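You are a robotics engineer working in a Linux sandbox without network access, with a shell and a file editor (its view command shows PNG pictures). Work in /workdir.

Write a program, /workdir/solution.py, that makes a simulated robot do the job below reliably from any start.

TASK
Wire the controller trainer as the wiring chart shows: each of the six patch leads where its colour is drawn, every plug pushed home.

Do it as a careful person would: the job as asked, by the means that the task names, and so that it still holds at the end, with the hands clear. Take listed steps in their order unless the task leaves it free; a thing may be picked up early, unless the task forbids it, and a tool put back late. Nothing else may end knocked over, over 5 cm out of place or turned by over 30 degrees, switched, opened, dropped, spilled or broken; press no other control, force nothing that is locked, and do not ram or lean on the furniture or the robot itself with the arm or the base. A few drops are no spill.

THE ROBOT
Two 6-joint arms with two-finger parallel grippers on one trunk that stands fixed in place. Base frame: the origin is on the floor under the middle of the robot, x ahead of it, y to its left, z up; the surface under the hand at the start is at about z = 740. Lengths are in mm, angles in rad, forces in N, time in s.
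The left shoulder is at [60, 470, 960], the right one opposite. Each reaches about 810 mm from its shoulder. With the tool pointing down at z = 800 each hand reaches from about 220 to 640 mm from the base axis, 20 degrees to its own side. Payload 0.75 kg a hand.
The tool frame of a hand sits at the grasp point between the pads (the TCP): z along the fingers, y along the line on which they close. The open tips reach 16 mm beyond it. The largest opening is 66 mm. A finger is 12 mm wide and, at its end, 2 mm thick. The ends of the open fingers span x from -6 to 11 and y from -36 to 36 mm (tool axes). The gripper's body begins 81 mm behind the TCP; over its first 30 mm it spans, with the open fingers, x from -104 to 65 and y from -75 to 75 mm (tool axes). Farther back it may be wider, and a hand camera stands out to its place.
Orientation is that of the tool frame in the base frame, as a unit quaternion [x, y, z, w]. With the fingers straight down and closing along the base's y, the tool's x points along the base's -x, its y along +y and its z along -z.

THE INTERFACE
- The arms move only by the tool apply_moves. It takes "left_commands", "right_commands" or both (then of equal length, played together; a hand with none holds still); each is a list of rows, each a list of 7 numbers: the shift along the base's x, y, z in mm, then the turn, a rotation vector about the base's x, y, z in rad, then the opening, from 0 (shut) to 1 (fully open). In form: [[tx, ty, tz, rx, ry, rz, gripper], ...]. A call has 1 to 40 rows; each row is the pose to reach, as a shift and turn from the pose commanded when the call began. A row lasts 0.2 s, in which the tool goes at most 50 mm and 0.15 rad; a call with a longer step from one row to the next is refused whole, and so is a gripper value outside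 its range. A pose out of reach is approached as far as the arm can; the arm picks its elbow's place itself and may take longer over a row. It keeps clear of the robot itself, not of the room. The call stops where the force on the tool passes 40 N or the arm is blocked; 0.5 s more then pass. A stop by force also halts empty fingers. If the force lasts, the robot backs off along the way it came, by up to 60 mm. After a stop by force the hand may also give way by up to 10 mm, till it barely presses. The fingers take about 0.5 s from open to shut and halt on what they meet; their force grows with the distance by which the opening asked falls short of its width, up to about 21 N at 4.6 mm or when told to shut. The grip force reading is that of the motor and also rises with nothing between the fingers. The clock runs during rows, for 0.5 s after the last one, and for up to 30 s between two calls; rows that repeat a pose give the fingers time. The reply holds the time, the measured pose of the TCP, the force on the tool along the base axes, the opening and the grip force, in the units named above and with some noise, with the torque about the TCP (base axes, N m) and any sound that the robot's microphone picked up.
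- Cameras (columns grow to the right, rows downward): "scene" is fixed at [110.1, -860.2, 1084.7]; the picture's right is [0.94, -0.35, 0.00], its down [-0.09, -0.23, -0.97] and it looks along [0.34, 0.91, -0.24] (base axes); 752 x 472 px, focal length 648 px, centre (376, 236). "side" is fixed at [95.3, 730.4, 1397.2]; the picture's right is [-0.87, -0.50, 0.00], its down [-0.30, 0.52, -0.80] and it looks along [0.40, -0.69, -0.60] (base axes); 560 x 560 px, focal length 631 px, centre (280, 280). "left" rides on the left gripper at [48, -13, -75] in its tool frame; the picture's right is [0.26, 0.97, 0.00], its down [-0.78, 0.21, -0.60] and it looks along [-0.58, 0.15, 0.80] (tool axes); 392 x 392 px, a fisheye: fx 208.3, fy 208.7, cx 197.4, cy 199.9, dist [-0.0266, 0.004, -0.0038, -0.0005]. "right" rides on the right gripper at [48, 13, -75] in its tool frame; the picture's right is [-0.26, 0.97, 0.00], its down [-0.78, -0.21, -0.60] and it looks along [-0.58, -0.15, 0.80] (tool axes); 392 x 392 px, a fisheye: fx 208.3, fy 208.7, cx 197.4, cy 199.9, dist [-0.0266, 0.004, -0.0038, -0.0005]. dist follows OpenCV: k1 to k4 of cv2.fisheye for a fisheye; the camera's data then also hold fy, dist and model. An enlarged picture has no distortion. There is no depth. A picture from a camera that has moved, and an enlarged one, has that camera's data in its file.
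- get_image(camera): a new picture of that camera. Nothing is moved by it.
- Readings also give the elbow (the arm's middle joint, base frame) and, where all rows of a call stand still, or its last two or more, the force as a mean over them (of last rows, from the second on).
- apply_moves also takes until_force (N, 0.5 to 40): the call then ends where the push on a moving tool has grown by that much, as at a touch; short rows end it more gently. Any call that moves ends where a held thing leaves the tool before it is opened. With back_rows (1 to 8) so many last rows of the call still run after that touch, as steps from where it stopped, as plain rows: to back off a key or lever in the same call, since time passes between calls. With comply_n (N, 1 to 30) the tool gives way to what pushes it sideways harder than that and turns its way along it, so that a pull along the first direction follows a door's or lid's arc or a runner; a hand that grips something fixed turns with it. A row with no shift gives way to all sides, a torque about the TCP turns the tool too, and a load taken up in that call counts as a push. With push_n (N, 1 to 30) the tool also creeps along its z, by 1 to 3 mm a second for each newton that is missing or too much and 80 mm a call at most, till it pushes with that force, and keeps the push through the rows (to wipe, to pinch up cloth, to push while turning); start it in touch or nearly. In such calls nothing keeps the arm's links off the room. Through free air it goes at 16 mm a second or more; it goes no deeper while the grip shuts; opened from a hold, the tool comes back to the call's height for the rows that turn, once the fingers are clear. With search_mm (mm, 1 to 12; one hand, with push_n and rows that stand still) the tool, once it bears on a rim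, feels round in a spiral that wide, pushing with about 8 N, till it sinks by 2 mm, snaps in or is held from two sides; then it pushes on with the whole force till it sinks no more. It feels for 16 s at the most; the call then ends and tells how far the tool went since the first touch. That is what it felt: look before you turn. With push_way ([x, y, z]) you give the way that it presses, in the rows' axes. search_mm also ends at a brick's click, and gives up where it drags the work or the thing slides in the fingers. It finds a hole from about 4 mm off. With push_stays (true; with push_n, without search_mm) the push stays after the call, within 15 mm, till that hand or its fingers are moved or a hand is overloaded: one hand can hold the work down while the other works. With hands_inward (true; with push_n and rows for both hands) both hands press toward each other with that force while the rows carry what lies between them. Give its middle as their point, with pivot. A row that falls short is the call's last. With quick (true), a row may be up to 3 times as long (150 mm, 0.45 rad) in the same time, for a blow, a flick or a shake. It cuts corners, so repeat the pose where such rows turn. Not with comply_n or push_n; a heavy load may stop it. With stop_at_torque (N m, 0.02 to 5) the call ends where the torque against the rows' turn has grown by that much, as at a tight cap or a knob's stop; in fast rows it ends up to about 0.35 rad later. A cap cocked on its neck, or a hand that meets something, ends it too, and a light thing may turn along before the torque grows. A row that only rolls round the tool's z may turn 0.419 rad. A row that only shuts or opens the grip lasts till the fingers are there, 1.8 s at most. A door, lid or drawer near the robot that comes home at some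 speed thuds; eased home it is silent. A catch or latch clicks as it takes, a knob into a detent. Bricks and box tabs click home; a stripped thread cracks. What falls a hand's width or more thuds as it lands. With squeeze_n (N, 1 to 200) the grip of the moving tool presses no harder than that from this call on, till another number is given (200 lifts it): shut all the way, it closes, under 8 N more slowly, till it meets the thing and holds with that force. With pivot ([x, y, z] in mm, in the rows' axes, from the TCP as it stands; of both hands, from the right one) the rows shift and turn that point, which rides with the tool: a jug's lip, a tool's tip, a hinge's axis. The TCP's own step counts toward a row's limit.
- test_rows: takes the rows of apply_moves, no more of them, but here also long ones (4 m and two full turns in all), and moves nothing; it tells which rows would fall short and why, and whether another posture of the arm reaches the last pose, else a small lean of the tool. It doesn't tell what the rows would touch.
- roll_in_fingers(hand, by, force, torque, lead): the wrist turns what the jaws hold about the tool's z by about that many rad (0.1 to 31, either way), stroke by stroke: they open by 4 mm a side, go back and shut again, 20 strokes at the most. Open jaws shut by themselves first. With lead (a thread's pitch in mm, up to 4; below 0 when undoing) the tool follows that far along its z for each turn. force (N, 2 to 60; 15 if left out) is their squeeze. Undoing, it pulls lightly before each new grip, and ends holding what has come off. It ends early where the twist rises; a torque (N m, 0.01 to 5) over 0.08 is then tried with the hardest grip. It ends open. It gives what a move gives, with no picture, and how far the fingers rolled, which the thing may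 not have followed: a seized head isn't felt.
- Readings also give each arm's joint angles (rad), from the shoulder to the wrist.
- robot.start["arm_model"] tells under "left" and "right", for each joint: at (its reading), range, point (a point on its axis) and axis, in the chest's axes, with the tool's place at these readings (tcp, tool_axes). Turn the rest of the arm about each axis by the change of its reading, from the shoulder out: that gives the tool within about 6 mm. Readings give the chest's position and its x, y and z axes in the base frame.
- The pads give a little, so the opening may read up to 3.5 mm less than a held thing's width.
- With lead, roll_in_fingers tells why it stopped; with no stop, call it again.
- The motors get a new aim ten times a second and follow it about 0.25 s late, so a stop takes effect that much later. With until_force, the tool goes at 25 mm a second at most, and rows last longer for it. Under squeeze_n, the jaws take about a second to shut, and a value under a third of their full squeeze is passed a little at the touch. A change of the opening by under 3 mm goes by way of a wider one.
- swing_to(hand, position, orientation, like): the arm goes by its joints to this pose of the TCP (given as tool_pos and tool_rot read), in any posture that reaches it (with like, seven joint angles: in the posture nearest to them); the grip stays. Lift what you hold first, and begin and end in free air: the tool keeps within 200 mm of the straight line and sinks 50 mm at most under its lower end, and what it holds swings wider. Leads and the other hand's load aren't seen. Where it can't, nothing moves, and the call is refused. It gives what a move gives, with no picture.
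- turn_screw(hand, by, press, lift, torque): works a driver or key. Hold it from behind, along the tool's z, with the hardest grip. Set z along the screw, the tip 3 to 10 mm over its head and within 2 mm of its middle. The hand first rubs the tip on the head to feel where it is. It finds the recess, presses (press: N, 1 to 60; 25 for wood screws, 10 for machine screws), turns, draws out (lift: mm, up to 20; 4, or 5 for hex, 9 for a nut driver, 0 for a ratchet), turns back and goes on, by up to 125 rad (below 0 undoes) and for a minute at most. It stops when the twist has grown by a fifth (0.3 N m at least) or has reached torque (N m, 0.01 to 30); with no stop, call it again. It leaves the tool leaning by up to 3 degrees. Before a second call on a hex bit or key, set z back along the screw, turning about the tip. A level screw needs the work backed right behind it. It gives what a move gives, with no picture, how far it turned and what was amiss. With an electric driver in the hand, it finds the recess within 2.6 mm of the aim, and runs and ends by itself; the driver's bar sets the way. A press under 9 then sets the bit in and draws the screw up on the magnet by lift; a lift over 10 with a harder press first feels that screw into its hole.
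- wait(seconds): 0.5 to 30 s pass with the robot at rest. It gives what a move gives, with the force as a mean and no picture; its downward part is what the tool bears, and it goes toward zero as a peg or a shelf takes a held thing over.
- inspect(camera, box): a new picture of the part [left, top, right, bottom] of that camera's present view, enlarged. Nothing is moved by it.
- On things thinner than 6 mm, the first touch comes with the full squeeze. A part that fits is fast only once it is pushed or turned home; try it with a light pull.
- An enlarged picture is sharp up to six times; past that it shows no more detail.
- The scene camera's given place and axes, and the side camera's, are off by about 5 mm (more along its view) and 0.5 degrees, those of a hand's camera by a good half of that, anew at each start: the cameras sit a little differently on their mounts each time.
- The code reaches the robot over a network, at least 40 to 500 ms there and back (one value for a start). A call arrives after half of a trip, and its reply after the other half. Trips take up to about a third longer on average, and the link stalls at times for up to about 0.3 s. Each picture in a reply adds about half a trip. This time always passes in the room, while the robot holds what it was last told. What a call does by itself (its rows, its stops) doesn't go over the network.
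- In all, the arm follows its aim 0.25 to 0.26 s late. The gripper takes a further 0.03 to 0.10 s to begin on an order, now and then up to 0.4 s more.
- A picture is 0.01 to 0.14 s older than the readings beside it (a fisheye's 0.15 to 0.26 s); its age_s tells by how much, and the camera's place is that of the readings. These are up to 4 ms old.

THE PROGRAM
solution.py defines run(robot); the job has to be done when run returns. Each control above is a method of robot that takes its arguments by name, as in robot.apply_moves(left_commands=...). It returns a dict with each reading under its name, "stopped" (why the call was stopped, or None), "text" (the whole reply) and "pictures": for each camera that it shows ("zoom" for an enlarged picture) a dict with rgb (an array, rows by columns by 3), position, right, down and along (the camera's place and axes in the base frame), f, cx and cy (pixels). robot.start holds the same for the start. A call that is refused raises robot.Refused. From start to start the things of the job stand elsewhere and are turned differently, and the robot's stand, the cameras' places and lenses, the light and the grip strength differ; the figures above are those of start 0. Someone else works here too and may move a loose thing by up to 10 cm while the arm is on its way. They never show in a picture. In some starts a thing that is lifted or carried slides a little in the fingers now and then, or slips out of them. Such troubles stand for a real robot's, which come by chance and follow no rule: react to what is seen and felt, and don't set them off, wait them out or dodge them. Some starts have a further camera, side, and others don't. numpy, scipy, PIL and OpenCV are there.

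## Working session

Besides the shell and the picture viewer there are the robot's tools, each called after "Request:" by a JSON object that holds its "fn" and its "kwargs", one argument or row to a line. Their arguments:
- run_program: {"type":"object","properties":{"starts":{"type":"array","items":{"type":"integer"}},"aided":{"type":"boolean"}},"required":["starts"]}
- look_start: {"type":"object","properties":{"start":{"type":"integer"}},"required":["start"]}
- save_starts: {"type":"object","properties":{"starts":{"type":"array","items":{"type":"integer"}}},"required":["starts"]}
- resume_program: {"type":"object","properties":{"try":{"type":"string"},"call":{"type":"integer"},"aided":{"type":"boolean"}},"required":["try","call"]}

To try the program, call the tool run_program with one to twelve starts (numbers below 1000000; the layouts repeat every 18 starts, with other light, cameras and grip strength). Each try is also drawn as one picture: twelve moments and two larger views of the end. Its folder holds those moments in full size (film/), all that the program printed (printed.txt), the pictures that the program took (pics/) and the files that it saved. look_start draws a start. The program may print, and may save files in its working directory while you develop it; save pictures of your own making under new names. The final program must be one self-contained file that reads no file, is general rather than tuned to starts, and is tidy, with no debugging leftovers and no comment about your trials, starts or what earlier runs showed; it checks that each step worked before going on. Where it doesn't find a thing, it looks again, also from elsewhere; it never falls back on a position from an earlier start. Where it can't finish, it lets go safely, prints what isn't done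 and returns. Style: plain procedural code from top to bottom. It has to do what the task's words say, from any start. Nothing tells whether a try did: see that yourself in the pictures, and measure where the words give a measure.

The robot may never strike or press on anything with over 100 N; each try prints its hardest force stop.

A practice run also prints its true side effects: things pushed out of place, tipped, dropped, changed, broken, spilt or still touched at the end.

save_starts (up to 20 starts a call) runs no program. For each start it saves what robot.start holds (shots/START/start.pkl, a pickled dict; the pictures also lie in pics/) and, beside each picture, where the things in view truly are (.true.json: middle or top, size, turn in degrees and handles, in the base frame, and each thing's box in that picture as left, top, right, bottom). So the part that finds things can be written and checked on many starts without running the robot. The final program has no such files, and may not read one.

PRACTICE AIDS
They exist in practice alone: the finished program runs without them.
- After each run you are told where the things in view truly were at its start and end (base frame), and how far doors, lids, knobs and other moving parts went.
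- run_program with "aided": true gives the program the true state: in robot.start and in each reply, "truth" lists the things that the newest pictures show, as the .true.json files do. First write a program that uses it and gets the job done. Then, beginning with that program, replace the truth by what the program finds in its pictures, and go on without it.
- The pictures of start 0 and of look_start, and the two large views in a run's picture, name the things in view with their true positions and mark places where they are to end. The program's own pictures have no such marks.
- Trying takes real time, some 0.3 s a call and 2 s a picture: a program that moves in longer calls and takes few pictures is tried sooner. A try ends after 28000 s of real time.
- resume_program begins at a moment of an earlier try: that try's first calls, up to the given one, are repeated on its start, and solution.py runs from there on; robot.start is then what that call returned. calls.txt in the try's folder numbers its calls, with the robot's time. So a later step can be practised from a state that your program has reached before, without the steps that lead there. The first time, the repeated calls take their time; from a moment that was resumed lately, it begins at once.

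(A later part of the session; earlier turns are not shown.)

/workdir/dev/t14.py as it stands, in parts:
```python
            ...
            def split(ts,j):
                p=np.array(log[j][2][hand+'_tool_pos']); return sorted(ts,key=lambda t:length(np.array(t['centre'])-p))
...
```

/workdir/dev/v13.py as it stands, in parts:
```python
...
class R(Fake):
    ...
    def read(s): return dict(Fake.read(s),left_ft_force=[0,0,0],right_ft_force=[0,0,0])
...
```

```bash
cd /workdir/runs; ls -d 02[789]* 03*; for d in 02[789]*; do echo $d; cut -c1-250 $d/log.txt; done
```

```text
027_start91
028_start52
027_start91
[581 1112s] 0 [264.3 -32.6 819.8] F [1.2, -4.4, -0.2] T [0.1, 0.03, 0.01] lag [-0.3 -0.1  1.2] dq [ 2.4 -4.5  3.8 -5.1 -3.6  0.6] 10.9  moved [0. 0. 0.]
[585 1114s] 1 [264.6 -31.8 832.9] F [0.6, -0.3, -0.3] T [0.0, 0.01, 0.0] lag [-0.   0.6 -0.4] dq [-0.5 -0.1  1.4 -0.   0.9  2.6] 10.9  moved [0. 0. 0.]
[587 1116s] 2 [265.2 -33.2 849.2] F [0.9, -0.8, -0.9] T [0.01, 0.06, 0.01] lag [ 0.6 -0.7  1.2] dq [-0.8 -0.6 -2.8  1.4  0.1 -1.9] 10.9  moved [0. 0. 0.]
[589 1117s] 3 [267.1  -8.1 846.1] F [1.7, -1.9, 0.0] T [0.07, 0.07, -0.03] lag [ 0.2 -0.8  0.6] dq [ 0.4  1.7 -5.2 -0.5  2.7  1.3] 10.9  moved [0. 0. 0.]
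[591 1119s] 4 [268.9  19.  844. ] F [2.8, -4.1, 0.9] T [0.07, 0.06, -0.04] lag [-0.1  1.   1. ] dq [-2.9 -5.5  7.2  5.9 -2.8 -7.1] 10.9  moved [0. 0. 0.]
[595 1121s] 5 [270.   45.8 846.8] F [2.2, -4.2, -0.2] T [0.07, 0.01, 0.03] lag [1.2 0.7 3.8] dq [-2.2 -9.5  2.7 -1.7  1.1  1.8] 10.9  moved [0. 0. 0.]
[597 1123s] 6 [267.7  71.3 843.6] F [0.6, -0.9, -0.4] T [0.03, 0.02, -0.04] lag [-1.1 -1.   0.6] dq [ 3.1 -1.5  0.2  0.1 -1.3 -1.4] 9.0  moved [0. 0. 0.]
[599 1125s] 7 [268.8  96.9 844. ] F [1.1, -3.3, -0.4] T [0.01, -0.04, 0.0] lag [ 0.3 -2.6  1. ] dq [ 2.1  1.6 -7.3  1.7  0.1  2.3] 9.0  moved [0. 0. 0.]
[601 1126s] 8 [267.1 126.  842.6] F [3.3, -6.4, -1.1] T [0.08, 0.05, -0.08] lag [-1.3 -0.6 -0.4] dq [ 2.7  0.2  1.4  1.6 -1.5 -4.2] 9.0  moved [0. 0. 0.]
[605 1129s] 9 [270.4 150.3 849. ] F [4.2, -6.6, -0.9] T [-0.02, -0.07, -0.1] lag [ 2.1 -3.4  6. ] dq [ -0.7 -10.1  -9.2   4.    3.3  -5.3] 9.0  moved [0. 0. 0.]
[607 1130s] 10 [269.8 177.  847.4] F [4.0, -10.2, -1.6] T [-0.17, -0.1, -0.12] lag [ 1.7 -3.9  4.4] dq [  1.6 -10.6  -4.4   4.1  -6.2  -1.8] 9.0  moved [0. 0. 0.]
[609 1132s] 11 [269.  201.4 843.7] F [5.9, -16.5, 0.5] T [-0.14, 0.0, -0.13] lag [ 1.  -6.6  0.7] dq [  6.8   2.7 -11.4   8.8  -8.5  -1.4] 9.0  moved [-5.  7.  0.]
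[611 1134s] 12 [277.2 231.6 851. ] F [7.6, -21.2, -0.5] T [-0.01, 0.14, -0.24] lag [-1.7 -1.8 -0.8] dq [ 4.8  9.8 -8.6  4.5 11.2 -7.2] 9.0  moved [-13.  23.   0.]
[615 1136s] 13 [288.  263.7 857.2] F [1.5, -9.8, -1.7] T [-0.12, -0.08, -0.17] lag [-1.8  4.8 -3.5] dq [-4.4  4.1 11.4 -7.  -1.7  5.2] 9.0  moved [-17.  46.   0.]
[617 1138s] 14 [297.7 279.6 870.8] F [2.9, -17.3, -2.3] T [-0.03, 0.19, -0.24] lag [-3.  -4.8  1.2] dq [10.  -2.3 -0.7 13.9  1.9 -9.9] 9.0  moved [-19.  53.   0.]
[619 1140s] 15 [310.6 313.2 875.3] F [0.1, -12.2, -2.8] T [-0.01, 0.12, -0.2] lag [-1.1  3.4 -3.1] dq [-2.8  6.8  5.1 -8.9  0.3  8.5] 9.0  moved [-23.  79.   0.]
[621 1142s] 16 [321.6 332.3 887.1] F [-2.0, -14.3, -3.7] T [-0.12, -0.02, -0.24] lag [-1.  -3.  -0.2] dq [ 2.6  5.7 -4.6 12.7  6.1 -6.5] 9.0  moved [-23.  89.   0.]
[625 1144s] 17 [332.8 362.6 896.8] F [-0.7, -14.2, -2.6] T [0.06, 0.18, -0.29] lag [-0.7  1.9  0.7] dq [-1.9 -3.9  2.4 -5.5  3.1 -0.5] 9.0  moved [-21. 116.   0.]
[627 1146s] 18 [344.6 384.8 902.7] F [-4.0, -14.6, -3.7] T [0.02, 0.04, -0.3] lag [ 0.2 -1.4 -2.2] dq [ 2.2  9.4 -2.6  3.6 -0.4 -2.6] 9.0  moved [-17. 137.   0.]
[629 1147s] 19 [349.2 385.  909.3] F [-6.5, -33.4, -9.2] T [0.1, 0.19, -0.51] lag [ -6.2 -26.7  -4.5] dq [ 70.3  16.2   0.8  32.8  -2.7 -10.7] 9.0  moved [-17. 137.   0.]
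[630 1149s] STOPPED stopped in row 3 (left hand): the force on the tool passed its limit at 42 N (the readings are from after the stop); the commanded pose is now the measured one
[631 1149s] 20 [353.1 380.3 914.5] F [1.3, -3.6, -0.2] T [-0.02, 0.14, -0.08] lag [-13.2 -56.9  -8.2] dq [156.5  27.    5.1  53.4   0.9  15.2] 9.0  moved [-17. 137.   0.]
[634 1150s] STOPPED stopped in row 4 (left hand): the force on the tool passed its limit at 44 N (the readings are from after the stop); the commanded pose is now the measured one
[635 1150s] 21 [356.6 376.9 918.8] F [0.5, -6.2, -1.0] T [-0.04, 0.13, -0.12] lag [-20.6 -85.7 -12.6] dq [220.8  30.3  24.2  95.7   1.3  -4.9] 9.0  moved [-17. 137.   0.]
[637 1153s] 22 [385.3 476.9 936.7] F [-4.1, -12.6, -4.9] T [0.02, 0.05, -0.21] lag [ -2.8 -11.2  -3.6] dq [23.9  4.9  9.4 16.   2.3  3.1] 9.0  moved [ -8. 226.   0.]
[639 1154s] 23 [401.6 515.7 944.3] F [-1.9, -10.7, -3.4] T [-0.01, 0.24, -0.19] lag [ 2.5  2.2 -4.9] dq [ -4.7  24.9 -13.7  -0.4   5.4  -2.7] 9.0  moved [-10. 258.   0.]
[641 1156s] 24 [407.5 514.2 950.6] F [-13.0, -29.3, -13.9] T [0.12, 0.27, -0.42] lag [ -2.5 -24.8  -7.4] dq [ 48.1   7.1  21.   35.2   3.4 -13.8] 9.0  moved [-10. 258.   0.]
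[644 1158s] STOPPED stopped in row 2 (left hand): the force on the tool passed its limit at 40 N (the readings are from after the stop); the commanded pose is now the measured one
[645 1158s] 25 [412.6 510.  940.8] F [2.9, -4.1, -2.2] T [0.04, -0.06, -0.11] lag [-13.1  -7.4  -8. ] dq [-13.4 -10.9  49.8  51.4  -1.    7.8] 9.0  moved [-10. 258.   0.]
028_start52
[410 1026s] 0 [ 529.5 -363.3  819.3] F [0.8, 0.3, -0.9] T [0.0, 0.03, -0.01] lag [1.2 0.3 0.6] dq [-0.4  0.2 -2.9  1.3 -1.5 -2.1] 10.9  moved [0. 0. 0.]
[414 1029s] 1 [ 528.4 -364.   834.6] F [0.4, 0.1, -1.1] T [-0.03, -0.03, 0.0] lag [ 0.1 -0.4  0.2] dq [-0.4 -0.2 -0.5 -1.1  0.7  1.9] 10.9  moved [0. 0. 0.]
[416 1031s] 2 [ 528.8 -362.9  849.2] F [2.2, 1.0, -1.1] T [-0.01, -0.01, 0.0] lag [ 0.5  0.7 -0.9] dq [-0.7  4.5 -4.9  4.9  2.  -5.7] 10.9  moved [0. 0. 0.]
[418 1034s] 3 [ 513.1 -380.4  868.5] F [1.2, -0.4, -1.1] T [0.04, -0.11, -0.01] lag [1.7 1.1 2.7] dq [ 2.  -0.9 -8.6 -1.2  4.9  2.3] 10.9  moved [0. 0. 0.]
[420 1036s] 4 [ 495.8 -398.4  883.9] F [2.3, 0.2, -0.6] T [0.06, 0.01, -0.01] lag [1.3 1.  2.5] dq [ 1.2 -2.3 -5.4  1.3  2.5  4.2] 10.9  moved [0. 0. 0.]
[424 1039s] 5 [ 476.5 -417.4  898.4] F [1.7, 0.6, -0.1] T [-0.06, 0.01, 0.05] lag [-1.1 -0.1  1.2] dq [-0.5 -4.6  2.7  1.4  2.3 -4.5] 10.9  moved [0. 0. 0.]
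[426 1042s] 6 [ 462.4 -436.1  913.2] F [3.4, 1.1, 0.0] T [-0.02, 0.08, -0.01] lag [ 1.7 -0.8  0.3] dq [-3.7  3.4 -6.2  2.9  1.2 -2.7] 10.9  moved [0. 0. 0.]
[428 1044s] 7 [ 444.2 -452.3  928.8] F [4.5, -0.4, 0.5] T [0.01, 0.13, 0.01] lag [0.4 0.9 0.2] dq [ 3.4 -0.1 -0.7 -2.4 -1.2  0.6] 10.9  moved [0. 0. 0.]
[430 1046s] 8 [ 426.2 -471.   946.3] F [1.1, 1.0, -0.8] T [0.04, -0.01, -0.02] lag [-0.7  0.1  2. ] dq [-0.5 -6.1  0.9  1.7  2.5  3.4] 10.9  moved [0. 0. 0.]
[434 1050s] 9 [ 411.3 -489.6  961.4] F [1.7, 0.4, -0.6] T [-0.05, 0.0, 0.0] lag [ 1.3 -0.6  1.4] dq [-2.1  1.6 -6.7  1.2  3.5 -6.3] 10.9  moved [0. 0. 0.]
[436 1052s] 10 [ 413.  -464.9  947.7] F [0.3, 0.4, -1.0] T [-0.02, -0.02, 0.01] lag [-2.3 -1.4 -3.1] dq [-4.4  3.8  6.1  1.2  1.9 -3.9] 10.9  moved [0. 0. 0.]
[438 1054s] 11 [ 419.3 -437.8  942.1] F [-2.0, -0.2, -1.7] T [-0.05, -0.1, -0.03] lag [-1.2  0.3  0.4] dq [ 0.3 -6.   6.5  1.8 -3.5 -1.6] 10.9  moved [0. 0. 0.]
[440 1057s] 12 [ 425.8 -413.5  932.5] F [0.1, -0.2, -2.2] T [0.02, -0.01, 0.03] lag [-0.  -0.9 -0.1] dq [-2.3  0.1  0.1 -0.1  0.7 -2. ] 10.9  moved [0. 0. 0.]
[444 1060s] 13 [ 432.  -387.   922.9] F [0.5, 0.4, -0.9] T [0.0, -0.01, 0.02] lag [ 1.   0.2 -0.5] dq [-0.8  5.  -5.2  1.8  2.6  2. ] 10.9  moved [0. 0. 0.]
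[446 1062s] 14 [ 435.1 -362.7  913.6] F [-2.5, -1.3, -2.3] T [0.04, -0.12, 0.0] lag [-1.2 -1.  -0.6] dq [-0.8 -3.   6.7 -1.5 -2.8  1. ] 10.9  moved [0. 0. 0.]
[448 1064s] 15 [ 441.4 -336.5  904.9] F [-2.7, -1.0, -2.1] T [0.06, -0.12, 0.0] lag [-0.2 -0.2 -0.1] dq [-1.2  0.5 -0.2  1.9  1.6 -1.7] 10.9  moved [0. 0. 0.]
[450 1067s] 16 [ 447.6 -310.7  895.7] F [0.8, -0.2, -1.4] T [-0.08, 0.09, 0.01] lag [ 0.7  0.1 -0.2] dq [-2.2  1.6 -1.9  4.2 -1.  -5.5] 10.9  moved [0. 0. 0.]
[454 1070s] 17 [ 450.7 -285.2  885.7] F [-1.2, 0.4, -0.6] T [-0.06, 0.07, -0.01] lag [-1.5  0.2 -1. ] dq [ 1.8 -1.9  6.8 -0.  -4.1 -0.8] 10.9  moved [0. 0. 0.]
[456 1072s] 18 [ 458.  -259.6  877.5] F [-1.1, -0.7, -0.4] T [0.01, 0.01, -0.01] lag [ 0.6  0.4 -0.1] dq [ 0.7  1.7 -2.6 -1.5 -0.1  5.7] 10.9  moved [0. 0. 0.]
[458 1075s] 19 [ 462.3 -235.9  867.1] F [-2.6, -2.2, -0.8] T [0.03, 0.03, -0.01] lag [-0.3 -1.4 -1.2] dq [-4.3  1.4  2.2  5.   0.8 -6.3] 10.9  moved [0. 0. 0.]
[460 1077s] 20 [ 468.3 -209.1  857.7] F [-0.5, 0.1, -0.4] T [0.0, 0.07, 0.0] lag [ 0.3 -0.  -1.5] dq [-0.5  3.1 -0.   0.2 -2.9 -0.4] 10.9  moved [0. 0. 0.]
[464 1080s] 21 [ 474.4 -183.2  850. ] F [2.1, 1.1, 0.0] T [-0.05, 0.09, 0.0] lag [ 1.2  0.4 -0. ] dq [-1.3  2.  -3.4  1.9 -1.8 -3.9] 10.9  moved [0. 0. 0.]
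[466 1083s] 22 [ 472.8 -183.4  834.2] F [0.6, -0.3, -0.6] T [0.02, 0.06, 0.0] lag [-0.4  0.2  2.1] dq [ 2.2 -7.6  6.3 -3.9 -4.6  0.7] 10.9  moved [0. 0. 0.]
[468 1085s] 23 [ 471.4 -183.6  813.1] F [-2.9, -1.6, -0.7] T [0.04, -0.05, -0.03] lag [-1.8  0.1 -0.9] dq [ 1.3 -1.4  6.2  2.6 -2.1  0.3] 10.9  moved [0. 0. 0.]
[470 1088s] 24 [ 473.1 -184.   795.6] F [-1.3, -0.8, -1.0] T [0.04, -0.01, -0.02] lag [-0.1 -0.4 -0.5] dq [-0.9  0.3  1.4  1.1 -1.1 -3.9] 10.9  moved [0. 0. 0.]ls: cannot access '03*': No such file or directory
```

```bash
cd /workdir/runs; for d in 026_*; do echo -n "$d $(tail -1 $d/printed.txt) calls $(wc -l < $d/calls.txt) "; python3 - "$d" <<'E'
import sys,re,os
d=sys.argv[1]; L=open(d+'/log.txt').read().split('\n')
runs=[];c=0
for l in L:
    if ' tracked ' in l:
        t=l.split('NOTE')[0].split(); ok=float(t[-1])>0.38 and float(t[-2])>2
        c=0 if ok else c+1
        runs.append(c)
import time
print('max failing looks in a row',max(runs),'tows',sum(' tow ' in l for l in L),'via',sum(' move ' in l and '[[' in l for l in L),'unplug',sum(' unplug ' in l for l in L), time.strftime('%H:%M',time.gmtime(os.path.getmtime(d+'/pics/000_scene.png'))), time.strftime('%H:%M',time.gmtime(os.path.getmtime(d+'/log.txt'))))
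E
done; grep -h -E " standing " 026_*/log.txt | awk '{print $7,$8,$9}' | awk '$2<0.5||$3<0.15' | wc -l; grep -h " unplugged " 02[346]_*/log.txt | cut -c1-330
```

```text
026_start101 12 2462 109 calls 1373 max failing looks in a row 0 tows 3 via 4 unplug 3 00:00 03:38
026_start102 12 1801 85 calls 833 max failing looks in a row 0 tows 2 via 3 unplug 0 00:00 03:02
026_start103 12 1902 83 calls 832 max failing looks in a row 0 tows 2 via 3 unplug 0 00:00 03:07
026_start104 12 1812 88 calls 914 max failing looks in a row 0 tows 2 via 3 unplug 0 00:00 03:07
026_start105 12 1430 71 calls 726 max failing looks in a row 0 tows 2 via 4 unplug 0 00:00 02:53
026_start106 12 1693 81 calls 813 max failing looks in a row 0 tows 2 via 3 unplug 0 00:00 03:00
026_start90 12 1524 79 calls 796 max failing looks in a row 0 tows 2 via 4 unplug 0 00:00 02:58
026_start91 8 3291 235 calls 1771 max failing looks in a row 66 tows 5 via 11 unplug 0 00:00 04:10
026_start95 12 2378 127 calls 1176 max failing looks in a row 0 tows 6 via 8 unplug 0 00:00 03:18
026_start96 12 2026 80 calls 956 max failing looks in a row 0 tows 2 via 4 unplug 0 00:00 03:12
026_start97 12 1622 75 calls 830 max failing looks in a row 0 tows 2 via 4 unplug 0 00:00 03:00
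026_start98 12 2229 113 calls 1105 max failing looks in a row 0 tows 2 via 4 unplug 3 00:00 03:24
5
[556 1107s] unplugged pop 11.2 NOTE (np.float64(-12.0), [0.4, 0.0, 1.5]) NOTE (np.float64(-13.555555555555555), [0.6, 0.0, 2.1]) NOTE (np.float64(-15.11111111111111), [0.6, 0.2, 3.6]) NOTE (np.float64(-16.666666666666668), [4.1, 4.9, 20.1]) NOTE (0, [1.6, 0.3, 17.9])
[690 1349s] unplugged pop 11.2 NOTE (np.float64(-12.0), [0.2, -0.2, 0.1]) NOTE (np.float64(-13.555555555555555), [0.8, 0.0, 1.8]) NOTE (np.float64(-15.11111111111111), [0.9, 0.0, 2.3]) NOTE (np.float64(-16.666666666666668), [0.7, 0.2, 2.5]) NOTE (np.float64(-18.22222222222222), [1.2, -0.2, 3.7]) NOTE (np.float64(-19.777777777777
[781 1521s] unplugged pop 11.2 NOTE (np.float64(-12.0), [0.2, -0.2, 0.5]) NOTE (np.float64(-13.555555555555555), [0.5, -0.4, 1.3]) NOTE (np.float64(-15.11111111111111), [0.6, -0.4, 1.7]) NOTE (np.float64(-16.666666666666668), [0.7, -0.5, 2.2]) NOTE (np.float64(-18.22222222222222), [0.8, -0.8, 4.6]) NOTE (np.float64(-19.777777777
[823 1574s] unplugged pop 11.2 NOTE (np.float64(-12.0), [0.3, -0.2, 0.1]) NOTE (np.float64(-13.555555555555555), [0.4, -0.2, 0.2]) NOTE (np.float64(-15.11111111111111), [0.4, -0.4, 1.1]) NOTE (np.float64(-16.666666666666668), [0.7, -0.9, 2.0]) NOTE (np.float64(-18.22222222222222), [0.6, -1.0, 2.8]) NOTE (np.float64(-19.777777777
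[862 1623s] unplugged pop 11.2 NOTE (np.float64(-12.0), [0.1, -0.2, 0.0]) NOTE (np.float64(-13.555555555555555), [0.1, -0.2, 1.6]) NOTE (np.float64(-15.11111111111111), [0.3, -0.2, 2.0]) NOTE (np.float64(-16.666666666666668), [0.7, -0.2, 2.7]) NOTE (np.float64(-18.22222222222222), [0.9, -0.7, 4.1]) NOTE (np.float64(-19.777777777
[903 1674s] unplugged pop 11.2 NOTE (np.float64(-12.0), [0.2, 0.1, 1.3]) NOTE (np.float64(-13.555555555555555), [0.4, 0.0, 1.6]) NOTE (np.float64(-15.11111111111111), [0.5, -0.2, 2.2]) NOTE (np.float64(-16.666666666666668), [0.7, -0.6, 5.4]) NOTE (np.float64(-18.22222222222222), [8.0, -6.0, 26.7]) NOTE (0, [-0.1, 0.2, 18.5])
[951 1744s] unplugged  11.2 NOTE (np.float64(-12.0), [5.4, -3.9, 14.5]) NOTE (0, [0.9, 0.6, 8.2])
[1004 1863s] unplugged pop 11.5 NOTE (np.float64(-12.0), [0.0, -0.1, 0.0]) NOTE (np.float64(-13.555555555555555), [0.0, -0.2, 0.2]) NOTE (np.float64(-15.11111111111111), [0.2, -0.4, 0.7]) NOTE (np.float64(-16.666666666666668), [0.3, -0.4, 2.6]) NOTE (np.float64(-18.22222222222222), [0.4, -0.5, 3.0]) NOTE (np.float64(-19.77777777
[217 564s] unplugged pop 11.1 NOTE (np.float64(-12.0), [0.1, 0.4, 0.3]) NOTE (np.float64(-13.555555555555555), [0.6, 1.2, 1.5]) NOTE (np.float64(-15.11111111111111), [0.8, 1.4, 2.2]) NOTE (np.float64(-16.666666666666668), [1.1, 1.7, 3.0]) NOTE (np.float64(-18.22222222222222), [1.2, 2.5, 4.3]) NOTE (np.float64(-19.77777777777778)
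[468 1025s] unplugged pop 11.1 NOTE (np.float64(-12.0), [0.3, 0.3, 1.0]) NOTE (np.float64(-13.555555555555555), [1.2, 1.7, 3.0]) NOTE (np.float64(-15.11111111111111), [1.1, 1.6, 3.5]) NOTE (np.float64(-16.666666666666668), [1.7, 2.3, 5.5]) NOTE (np.float64(-18.22222222222222), [1.8, 2.7, 7.3]) NOTE (np.float64(-19.77777777777778
[595 1292s] unplugged pop 11.1 NOTE (np.float64(-12.0), [0.3, 0.7, 1.0]) NOTE (np.float64(-13.555555555555555), [0.6, 1.6, 2.6]) NOTE (np.float64(-15.11111111111111), [0.5, 1.6, 3.0]) NOTE (np.float64(-16.666666666666668), [0.7, 2.4, 5.0]) NOTE (np.float64(-18.22222222222222), [0.9, 3.6, 7.2]) NOTE (np.float64(-19.77777777777778
[746 1596s] unplugged pop 11.1 NOTE (np.float64(-12.0), [0.4, 0.7, 1.0]) NOTE (np.float64(-13.555555555555555), [1.0, 1.5, 2.4]) NOTE (np.float64(-15.11111111111111), [1.0, 1.6, 3.2]) NOTE (np.float64(-16.666666666666668), [1.1, 1.8, 4.3]) NOTE (np.float64(-18.22222222222222), [1.4, 2.0, 5.8]) NOTE (np.float64(-19.77777777777778
[867 1856s] unplugged pop 11.1 NOTE (np.float64(-12.0), [0.4, 0.0, 1.0]) NOTE (np.float64(-13.555555555555555), [1.0, 0.9, 2.3]) NOTE (np.float64(-15.11111111111111), [1.0, 1.0, 3.3]) NOTE (np.float64(-16.666666666666668), [1.6, 2.1, 6.5]) NOTE (np.float64(-18.22222222222222), [7.0, 8.3, 36.0]) NOTE (0, [0.7, -0.9, 24.2])
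[1104 2367s] unplugged  11.5 NOTE (np.float64(-12.0), [-0.2, 0.6, 0.5]) NOTE (np.float64(-13.555555555555555), [0.0, 1.3, 2.0]) NOTE (np.float64(-15.11111111111111), [0.4, 1.6, 3.3]) NOTE (np.float64(-16.666666666666668), [0.8, 1.9, 4.7]) NOTE (np.float64(-18.22222222222222), [0.8, 2.6, 5.7]) NOTE (np.float64(-19.77777777777778)
[647 1261s] unplugged pop 10.9 NOTE (np.float64(-12.0), [0.4, 0.3, 2.2]) NOTE (np.float64(-13.555555555555555), [0.5, 0.6, 4.3]) NOTE (np.float64(-15.11111111111111), [0.5, 0.6, 4.7]) NOTE (np.float64(-16.666666666666668), [0.7, 0.6, 5.9]) NOTE (np.float64(-18.22222222222222), [0.7, 0.6, 7.2]) NOTE (np.float64(-19.77777777777778
[457 922s] unplugged pop 10.8 NOTE (np.float64(-12.0), [0.6, 0.0, 0.7]) NOTE (np.float64(-13.555555555555555), [1.2, 0.3, 2.9]) NOTE (np.float64(-15.11111111111111), [1.7, 0.7, 4.3]) NOTE (np.float64(-16.666666666666668), [2.1, 1.2, 5.9]) NOTE (np.float64(-18.22222222222222), [2.4, 2.1, 7.2]) NOTE (np.float64(-19.77777777777778)
[788 1426s] unplugged pop 10.8 NOTE (np.float64(-12.0), [0.0, 0.1, 1.2]) NOTE (np.float64(-13.555555555555555), [0.5, 0.1, 2.5]) NOTE (np.float64(-15.11111111111111), [0.5, 0.0, 2.8]) NOTE (np.float64(-16.666666666666668), [0.6, 0.0, 5.2]) NOTE (np.float64(-18.22222222222222), [7.9, -6.2, 26.0]) NOTE (0, [1.1, -0.5, 20.4])
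[704 1310s] unplugged pop 10.9 NOTE (np.float64(-12.0), [0.2, 0.0, 1.4]) NOTE (np.float64(-13.555555555555555), [0.2, 0.1, 1.8]) NOTE (np.float64(-15.11111111111111), [0.4, 0.2, 2.2]) NOTE (np.float64(-16.666666666666668), [0.6, 0.5, 5.0]) NOTE (np.float64(-18.22222222222222), [4.2, 6.9, 20.6]) NOTE (0, [1.0, 1.5, 17.6])
[992 1798s] unplugged  10.9 NOTE (np.float64(-12.0), [0.2, 0.1, 0.5]) NOTE (np.float64(-13.555555555555555), [0.2, -0.1, 0.8]) NOTE (np.float64(-15.11111111111111), [0.1, -0.4, 1.3]) NOTE (np.float64(-16.666666666666668), [0.2, -0.6, 1.8]) NOTE (np.float64(-18.22222222222222), [0.3, -1.1, 2.5]) NOTE (np.float64(-19.7777777777777
[1013 1833s] unplugged pop 10.9 NOTE (np.float64(-12.0), [0.2, -0.4, 1.1]) NOTE (np.float64(-13.555555555555555), [0.5, -0.3, 2.6]) NOTE (np.float64(-15.11111111111111), [5.1, -4.6, 20.1]) NOTE (0, [2.1, 0.4, 13.9])
[496 937s] unplugged pop 11.1 NOTE (np.float64(-12.0), [0.1, 0.7, -0.3]) NOTE (np.float64(-13.555555555555555), [0.1, 0.8, -0.1]) NOTE (np.float64(-15.11111111111111), [-0.1, 0.9, 0.4]) NOTE (np.float64(-16.666666666666668), [0.4, 1.5, 1.5]) NOTE (np.float64(-18.22222222222222), [0.7, 1.8, 3.5]) NOTE (np.float64(-19.777777777777
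[534 982s] unplugged pop 10.9 NOTE (np.float64(-12.0), [1.0, -1.3, 3.4]) NOTE (np.float64(-13.555555555555555), [1.3, -1.9, 5.1]) NOTE (np.float64(-15.11111111111111), [1.4, -1.6, 5.9]) NOTE (np.float64(-16.666666666666668), [1.5, -2.0, 6.9]) NOTE (np.float64(-18.22222222222222), [1.8, -2.4, 9.1]) NOTE (np.float64(-19.7777777777
[656 1173s] unplugged pop 10.8 NOTE (np.float64(-12.0), [0.8, 0.1, 0.6]) NOTE (np.float64(-13.555555555555555), [2.1, 2.1, 5.1]) NOTE (np.float64(-15.11111111111111), [6.9, 6.1, 27.6]) NOTE (0, [0.5, 0.0, 16.7])
[1148 2003s] unplugged pop 10.9 NOTE (np.float64(-12.0), [0.6, -0.1, 0.9]) NOTE (np.float64(-13.555555555555555), [0.7, 0.2, 1.7]) NOTE (np.float64(-15.11111111111111), [0.7, 0.3, 2.0]) NOTE (np.float64(-16.666666666666668), [0.7, 0.6, 2.8]) NOTE (np.float64(-18.22222222222222), [0.8, 0.7, 3.1]) NOTE (np.float64(-19.777777777777
[1032 1998s] unplugged pop 11.2 NOTE (np.float64(-12.0), [0.6, 0.4, 1.7]) NOTE (np.float64(-13.555555555555555), [0.6, 0.3, 2.0]) NOTE (np.float64(-15.11111111111111), [0.5, 0.5, 3.0]) NOTE (np.float64(-16.666666666666668), [1.0, 0.7, 3.6]) NOTE (np.float64(-18.22222222222222), [5.3, 7.6, 18.8]) NOTE (0, [2.0, 0.9, 13.9])
[1073 2050s] unplugged pop 11.2 NOTE (np.float64(-12.0), [0.3, 0.1, 0.5]) NOTE (np.float64(-13.555555555555555), [0.5, 0.2, 0.8]) NOTE (np.float64(-15.11111111111111), [0.5, 0.1, 1.2]) NOTE (np.float64(-16.666666666666668), [0.7, 0.1, 1.4]) NOTE (np.float64(-18.22222222222222), [1.2, 0.4, 2.7]) NOTE (np.float64(-19.7777777777777
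[255 555s] unplugged pop 11.0 NOTE (np.float64(-12.0), [0.1, 0.2, 1.4]) NOTE (np.float64(-13.555555555555555), [0.2, 0.3, 1.9]) NOTE (np.float64(-15.11111111111111), [0.6, 0.4, 2.9]) NOTE (np.float64(-16.666666666666668), [0.5, 0.9, 4.3]) NOTE (np.float64(-18.22222222222222), [0.8, 1.1, 5.6]) NOTE (np.float64(-19.77777777777778)
[977 1892s] unplugged pop 11.0 NOTE (np.float64(-12.0), [0.2, 0.1, 0.9]) NOTE (np.float64(-13.555555555555555), [0.1, 0.3, 2.0]) NOTE (np.float64(-15.11111111111111), [0.2, 0.3, 3.2]) NOTE (np.float64(-16.666666666666668), [0.4, 0.6, 4.9]) NOTE (np.float64(-18.22222222222222), [4.5, 7.3, 24.4]) NOTE (0, [-0.7, 1.7, 17.7])
[501 1088s] unplugged pop 10.8 NOTE (np.float64(-12.0), [0.2, 0.1, 0.9]) NOTE (np.float64(-13.555555555555555), [0.4, 1.3, 2.5]) NOTE (np.float64(-15.11111111111111), [0.3, 1.6, 3.3]) NOTE (np.float64(-16.666666666666668), [0.6, 2.1, 4.5]) NOTE (np.float64(-18.22222222222222), [0.7, 3.2, 6.6]) NOTE (np.float64(-19.77777777777778
[562 1175s] unplugged pop 10.8 NOTE (np.float64(-12.0), [0.1, 0.5, 1.1]) NOTE (np.float64(-13.555555555555555), [0.1, 0.6, 1.5]) NOTE (np.float64(-15.11111111111111), [0.4, 1.3, 2.8]) NOTE (np.float64(-16.666666666666668), [0.5, 1.4, 3.5]) NOTE (np.float64(-18.22222222222222), [1.0, 2.0, 4.5]) NOTE (np.float64(-19.77777777777778
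[965 2014s] unplugged pop 10.9 NOTE (np.float64(-12.0), [0.1, 0.4, 0.3]) NOTE (np.float64(-13.555555555555555), [1.2, 0.6, 2.8]) NOTE (np.float64(-15.11111111111111), [5.9, 5.8, 20.0]) NOTE (0, [2.4, 0.7, 16.2])
[793 1626s] unplugged pop 11.6 NOTE (np.float64(-12.0), [0.7, -1.6, 3.9]) NOTE (np.float64(-13.555555555555555), [2.4, -4.8, 9.9]) NOTE (np.float64(-15.11111111111111), [8.1, -3.9, 17.7]) NOTE (0, [5.9, 0.0, 19.8])
[772 1592s] unplugged pop 11.2 NOTE (np.float64(-12.0), [0.4, -0.2, 1.6]) NOTE (np.float64(-13.555555555555555), [0.4, -0.3, 2.0]) NOTE (np.float64(-15.11111111111111), [0.5, -1.1, 4.5]) NOTE (np.float64(-16.666666666666668), [0.6, -1.8, 9.6]) NOTE (np.float64(-18.22222222222222), [8.4, -6.5, 31.4]) NOTE (0, [2.7, -0.5, 25.0])
[990 2030s] unplugged pop 10.8 NOTE (np.float64(-12.0), [0.3, 0.2, 1.9]) NOTE (np.float64(-13.555555555555555), [0.4, 0.1, 2.5]) NOTE (np.float64(-15.11111111111111), [0.5, 0.4, 3.2]) NOTE (np.float64(-16.666666666666668), [1.5, 1.0, 7.9]) NOTE (np.float64(-18.22222222222222), [5.7, 8.1, 31.5]) NOTE (0, [-0.6, 1.3, 22.9])
[1044 2104s] unplugged pop 10.8 NOTE (np.float64(-12.0), [0.8, -0.2, 1.6]) NOTE (np.float64(-13.555555555555555), [1.3, -0.1, 2.1]) NOTE (np.float64(-15.11111111111111), [1.6, -0.3, 2.9]) NOTE (np.float64(-16.666666666666668), [2.2, -0.1, 3.8]) NOTE (np.float64(-18.22222222222222), [2.3, -0.1, 4.7]) NOTE (np.float64(-19.77777777
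[385 788s] unplugged pop 11.0 NOTE (np.float64(-12.0), [0.2, 0.5, 0.7]) NOTE (np.float64(-13.555555555555555), [0.7, 0.3, 2.4]) NOTE (np.float64(-15.11111111111111), [0.7, 0.7, 5.2]) NOTE (np.float64(-16.666666666666668), [6.1, 7.1, 25.7]) NOTE (0, [0.8, 0.7, 19.4])
[638 1183s] unplugged pop 11.0 NOTE (np.float64(-12.0), [0.8, 0.8, 1.7]) NOTE (np.float64(-13.555555555555555), [1.1, 1.3, 2.6]) NOTE (np.float64(-15.11111111111111), [7.8, 6.6, 25.2]) NOTE (0, [2.4, 1.6, 19.2])
[683 1240s] unplugged pop 11.3 NOTE (np.float64(-12.0), [0.2, 0.6, 0.2]) NOTE (np.float64(-13.555555555555555), [0.6, 1.4, 1.5]) NOTE (np.float64(-15.11111111111111), [0.7, 1.7, 1.9]) NOTE (np.float64(-16.666666666666668), [0.8, 1.8, 2.5]) NOTE (np.float64(-18.22222222222222), [0.8, 2.2, 3.2]) NOTE (np.float64(-19.77777777777778
[801 1412s] unplugged pop 11.0 NOTE (np.float64(-12.0), [0.6, 0.2, 2.4]) NOTE (np.float64(-13.555555555555555), [5.3, 4.4, 22.1]) NOTE (0, [0.5, 1.0, 18.2])
[1352 2418s] unplugged  11.0 NOTE (np.float64(-12.0), [0.0, 0.3, 0.1]) NOTE (np.float64(-13.555555555555555), [0.1, 0.4, 0.3]) NOTE (np.float64(-15.11111111111111), [0.0, 0.4, 0.8]) NOTE (np.float64(-16.666666666666668), [0.3, 0.4, 1.2]) NOTE (np.float64(-18.22222222222222), [0.5, 0.6, 1.5]) NOTE (np.float64(-19.77777777777778),
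[680 1406s] unplugged pop 11.5 NOTE (np.float64(-12.0), [0.6, -2.3, 3.5]) NOTE (np.float64(-13.555555555555555), [6.3, -9.2, 27.7]) NOTE (0, [0.3, -2.5, 19.3])
[862 1736s] unplugged pop 10.9 NOTE (np.float64(-12.0), [0.2, 0.1, 0.3]) NOTE (np.float64(-13.555555555555555), [0.4, 0.0, 0.3]) NOTE (np.float64(-15.11111111111111), [0.9, 0.1, 1.5]) NOTE (np.float64(-16.666666666666668), [1.3, 0.2, 2.0]) NOTE (np.float64(-18.22222222222222), [1.7, 0.8, 3.3]) NOTE (np.float64(-19.77777777777778
[640 1244s] unplugged pop 10.9 NOTE (np.float64(-12.0), [0.4, -0.1, 0.0]) NOTE (np.float64(-13.555555555555555), [0.6, -0.2, 2.3]) NOTE (np.float64(-15.11111111111111), [0.9, -0.2, 5.2]) NOTE (np.float64(-16.666666666666668), [7.1, -4.1, 21.4]) NOTE (0, [1.3, 0.8, 16.9])
[177 437s] unplugged pop 10.9 NOTE (np.float64(-12.0), [2.1, -1.0, 5.5]) NOTE (np.float64(-13.555555555555555), [3.7, -2.1, 8.8]) NOTE (np.float64(-15.11111111111111), [3.9, -2.5, 9.7]) NOTE (np.float64(-16.666666666666668), [4.6, -3.0, 11.9]) NOTE (np.float64(-18.22222222222222), [10.3, -11.9, 54.3]) NOTE (0, [1.8, -1.9, 40.6])
[750 1526s] unplugged pop 11.2 NOTE (np.float64(-12.0), [0.2, 0.3, 0.2]) NOTE (np.float64(-13.555555555555555), [0.5, 0.7, 1.0]) NOTE (np.float64(-15.11111111111111), [0.9, 0.8, 3.7]) NOTE (np.float64(-16.666666666666668), [4.7, 6.8, 19.3]) NOTE (0, [3.0, 1.7, 16.5])
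```

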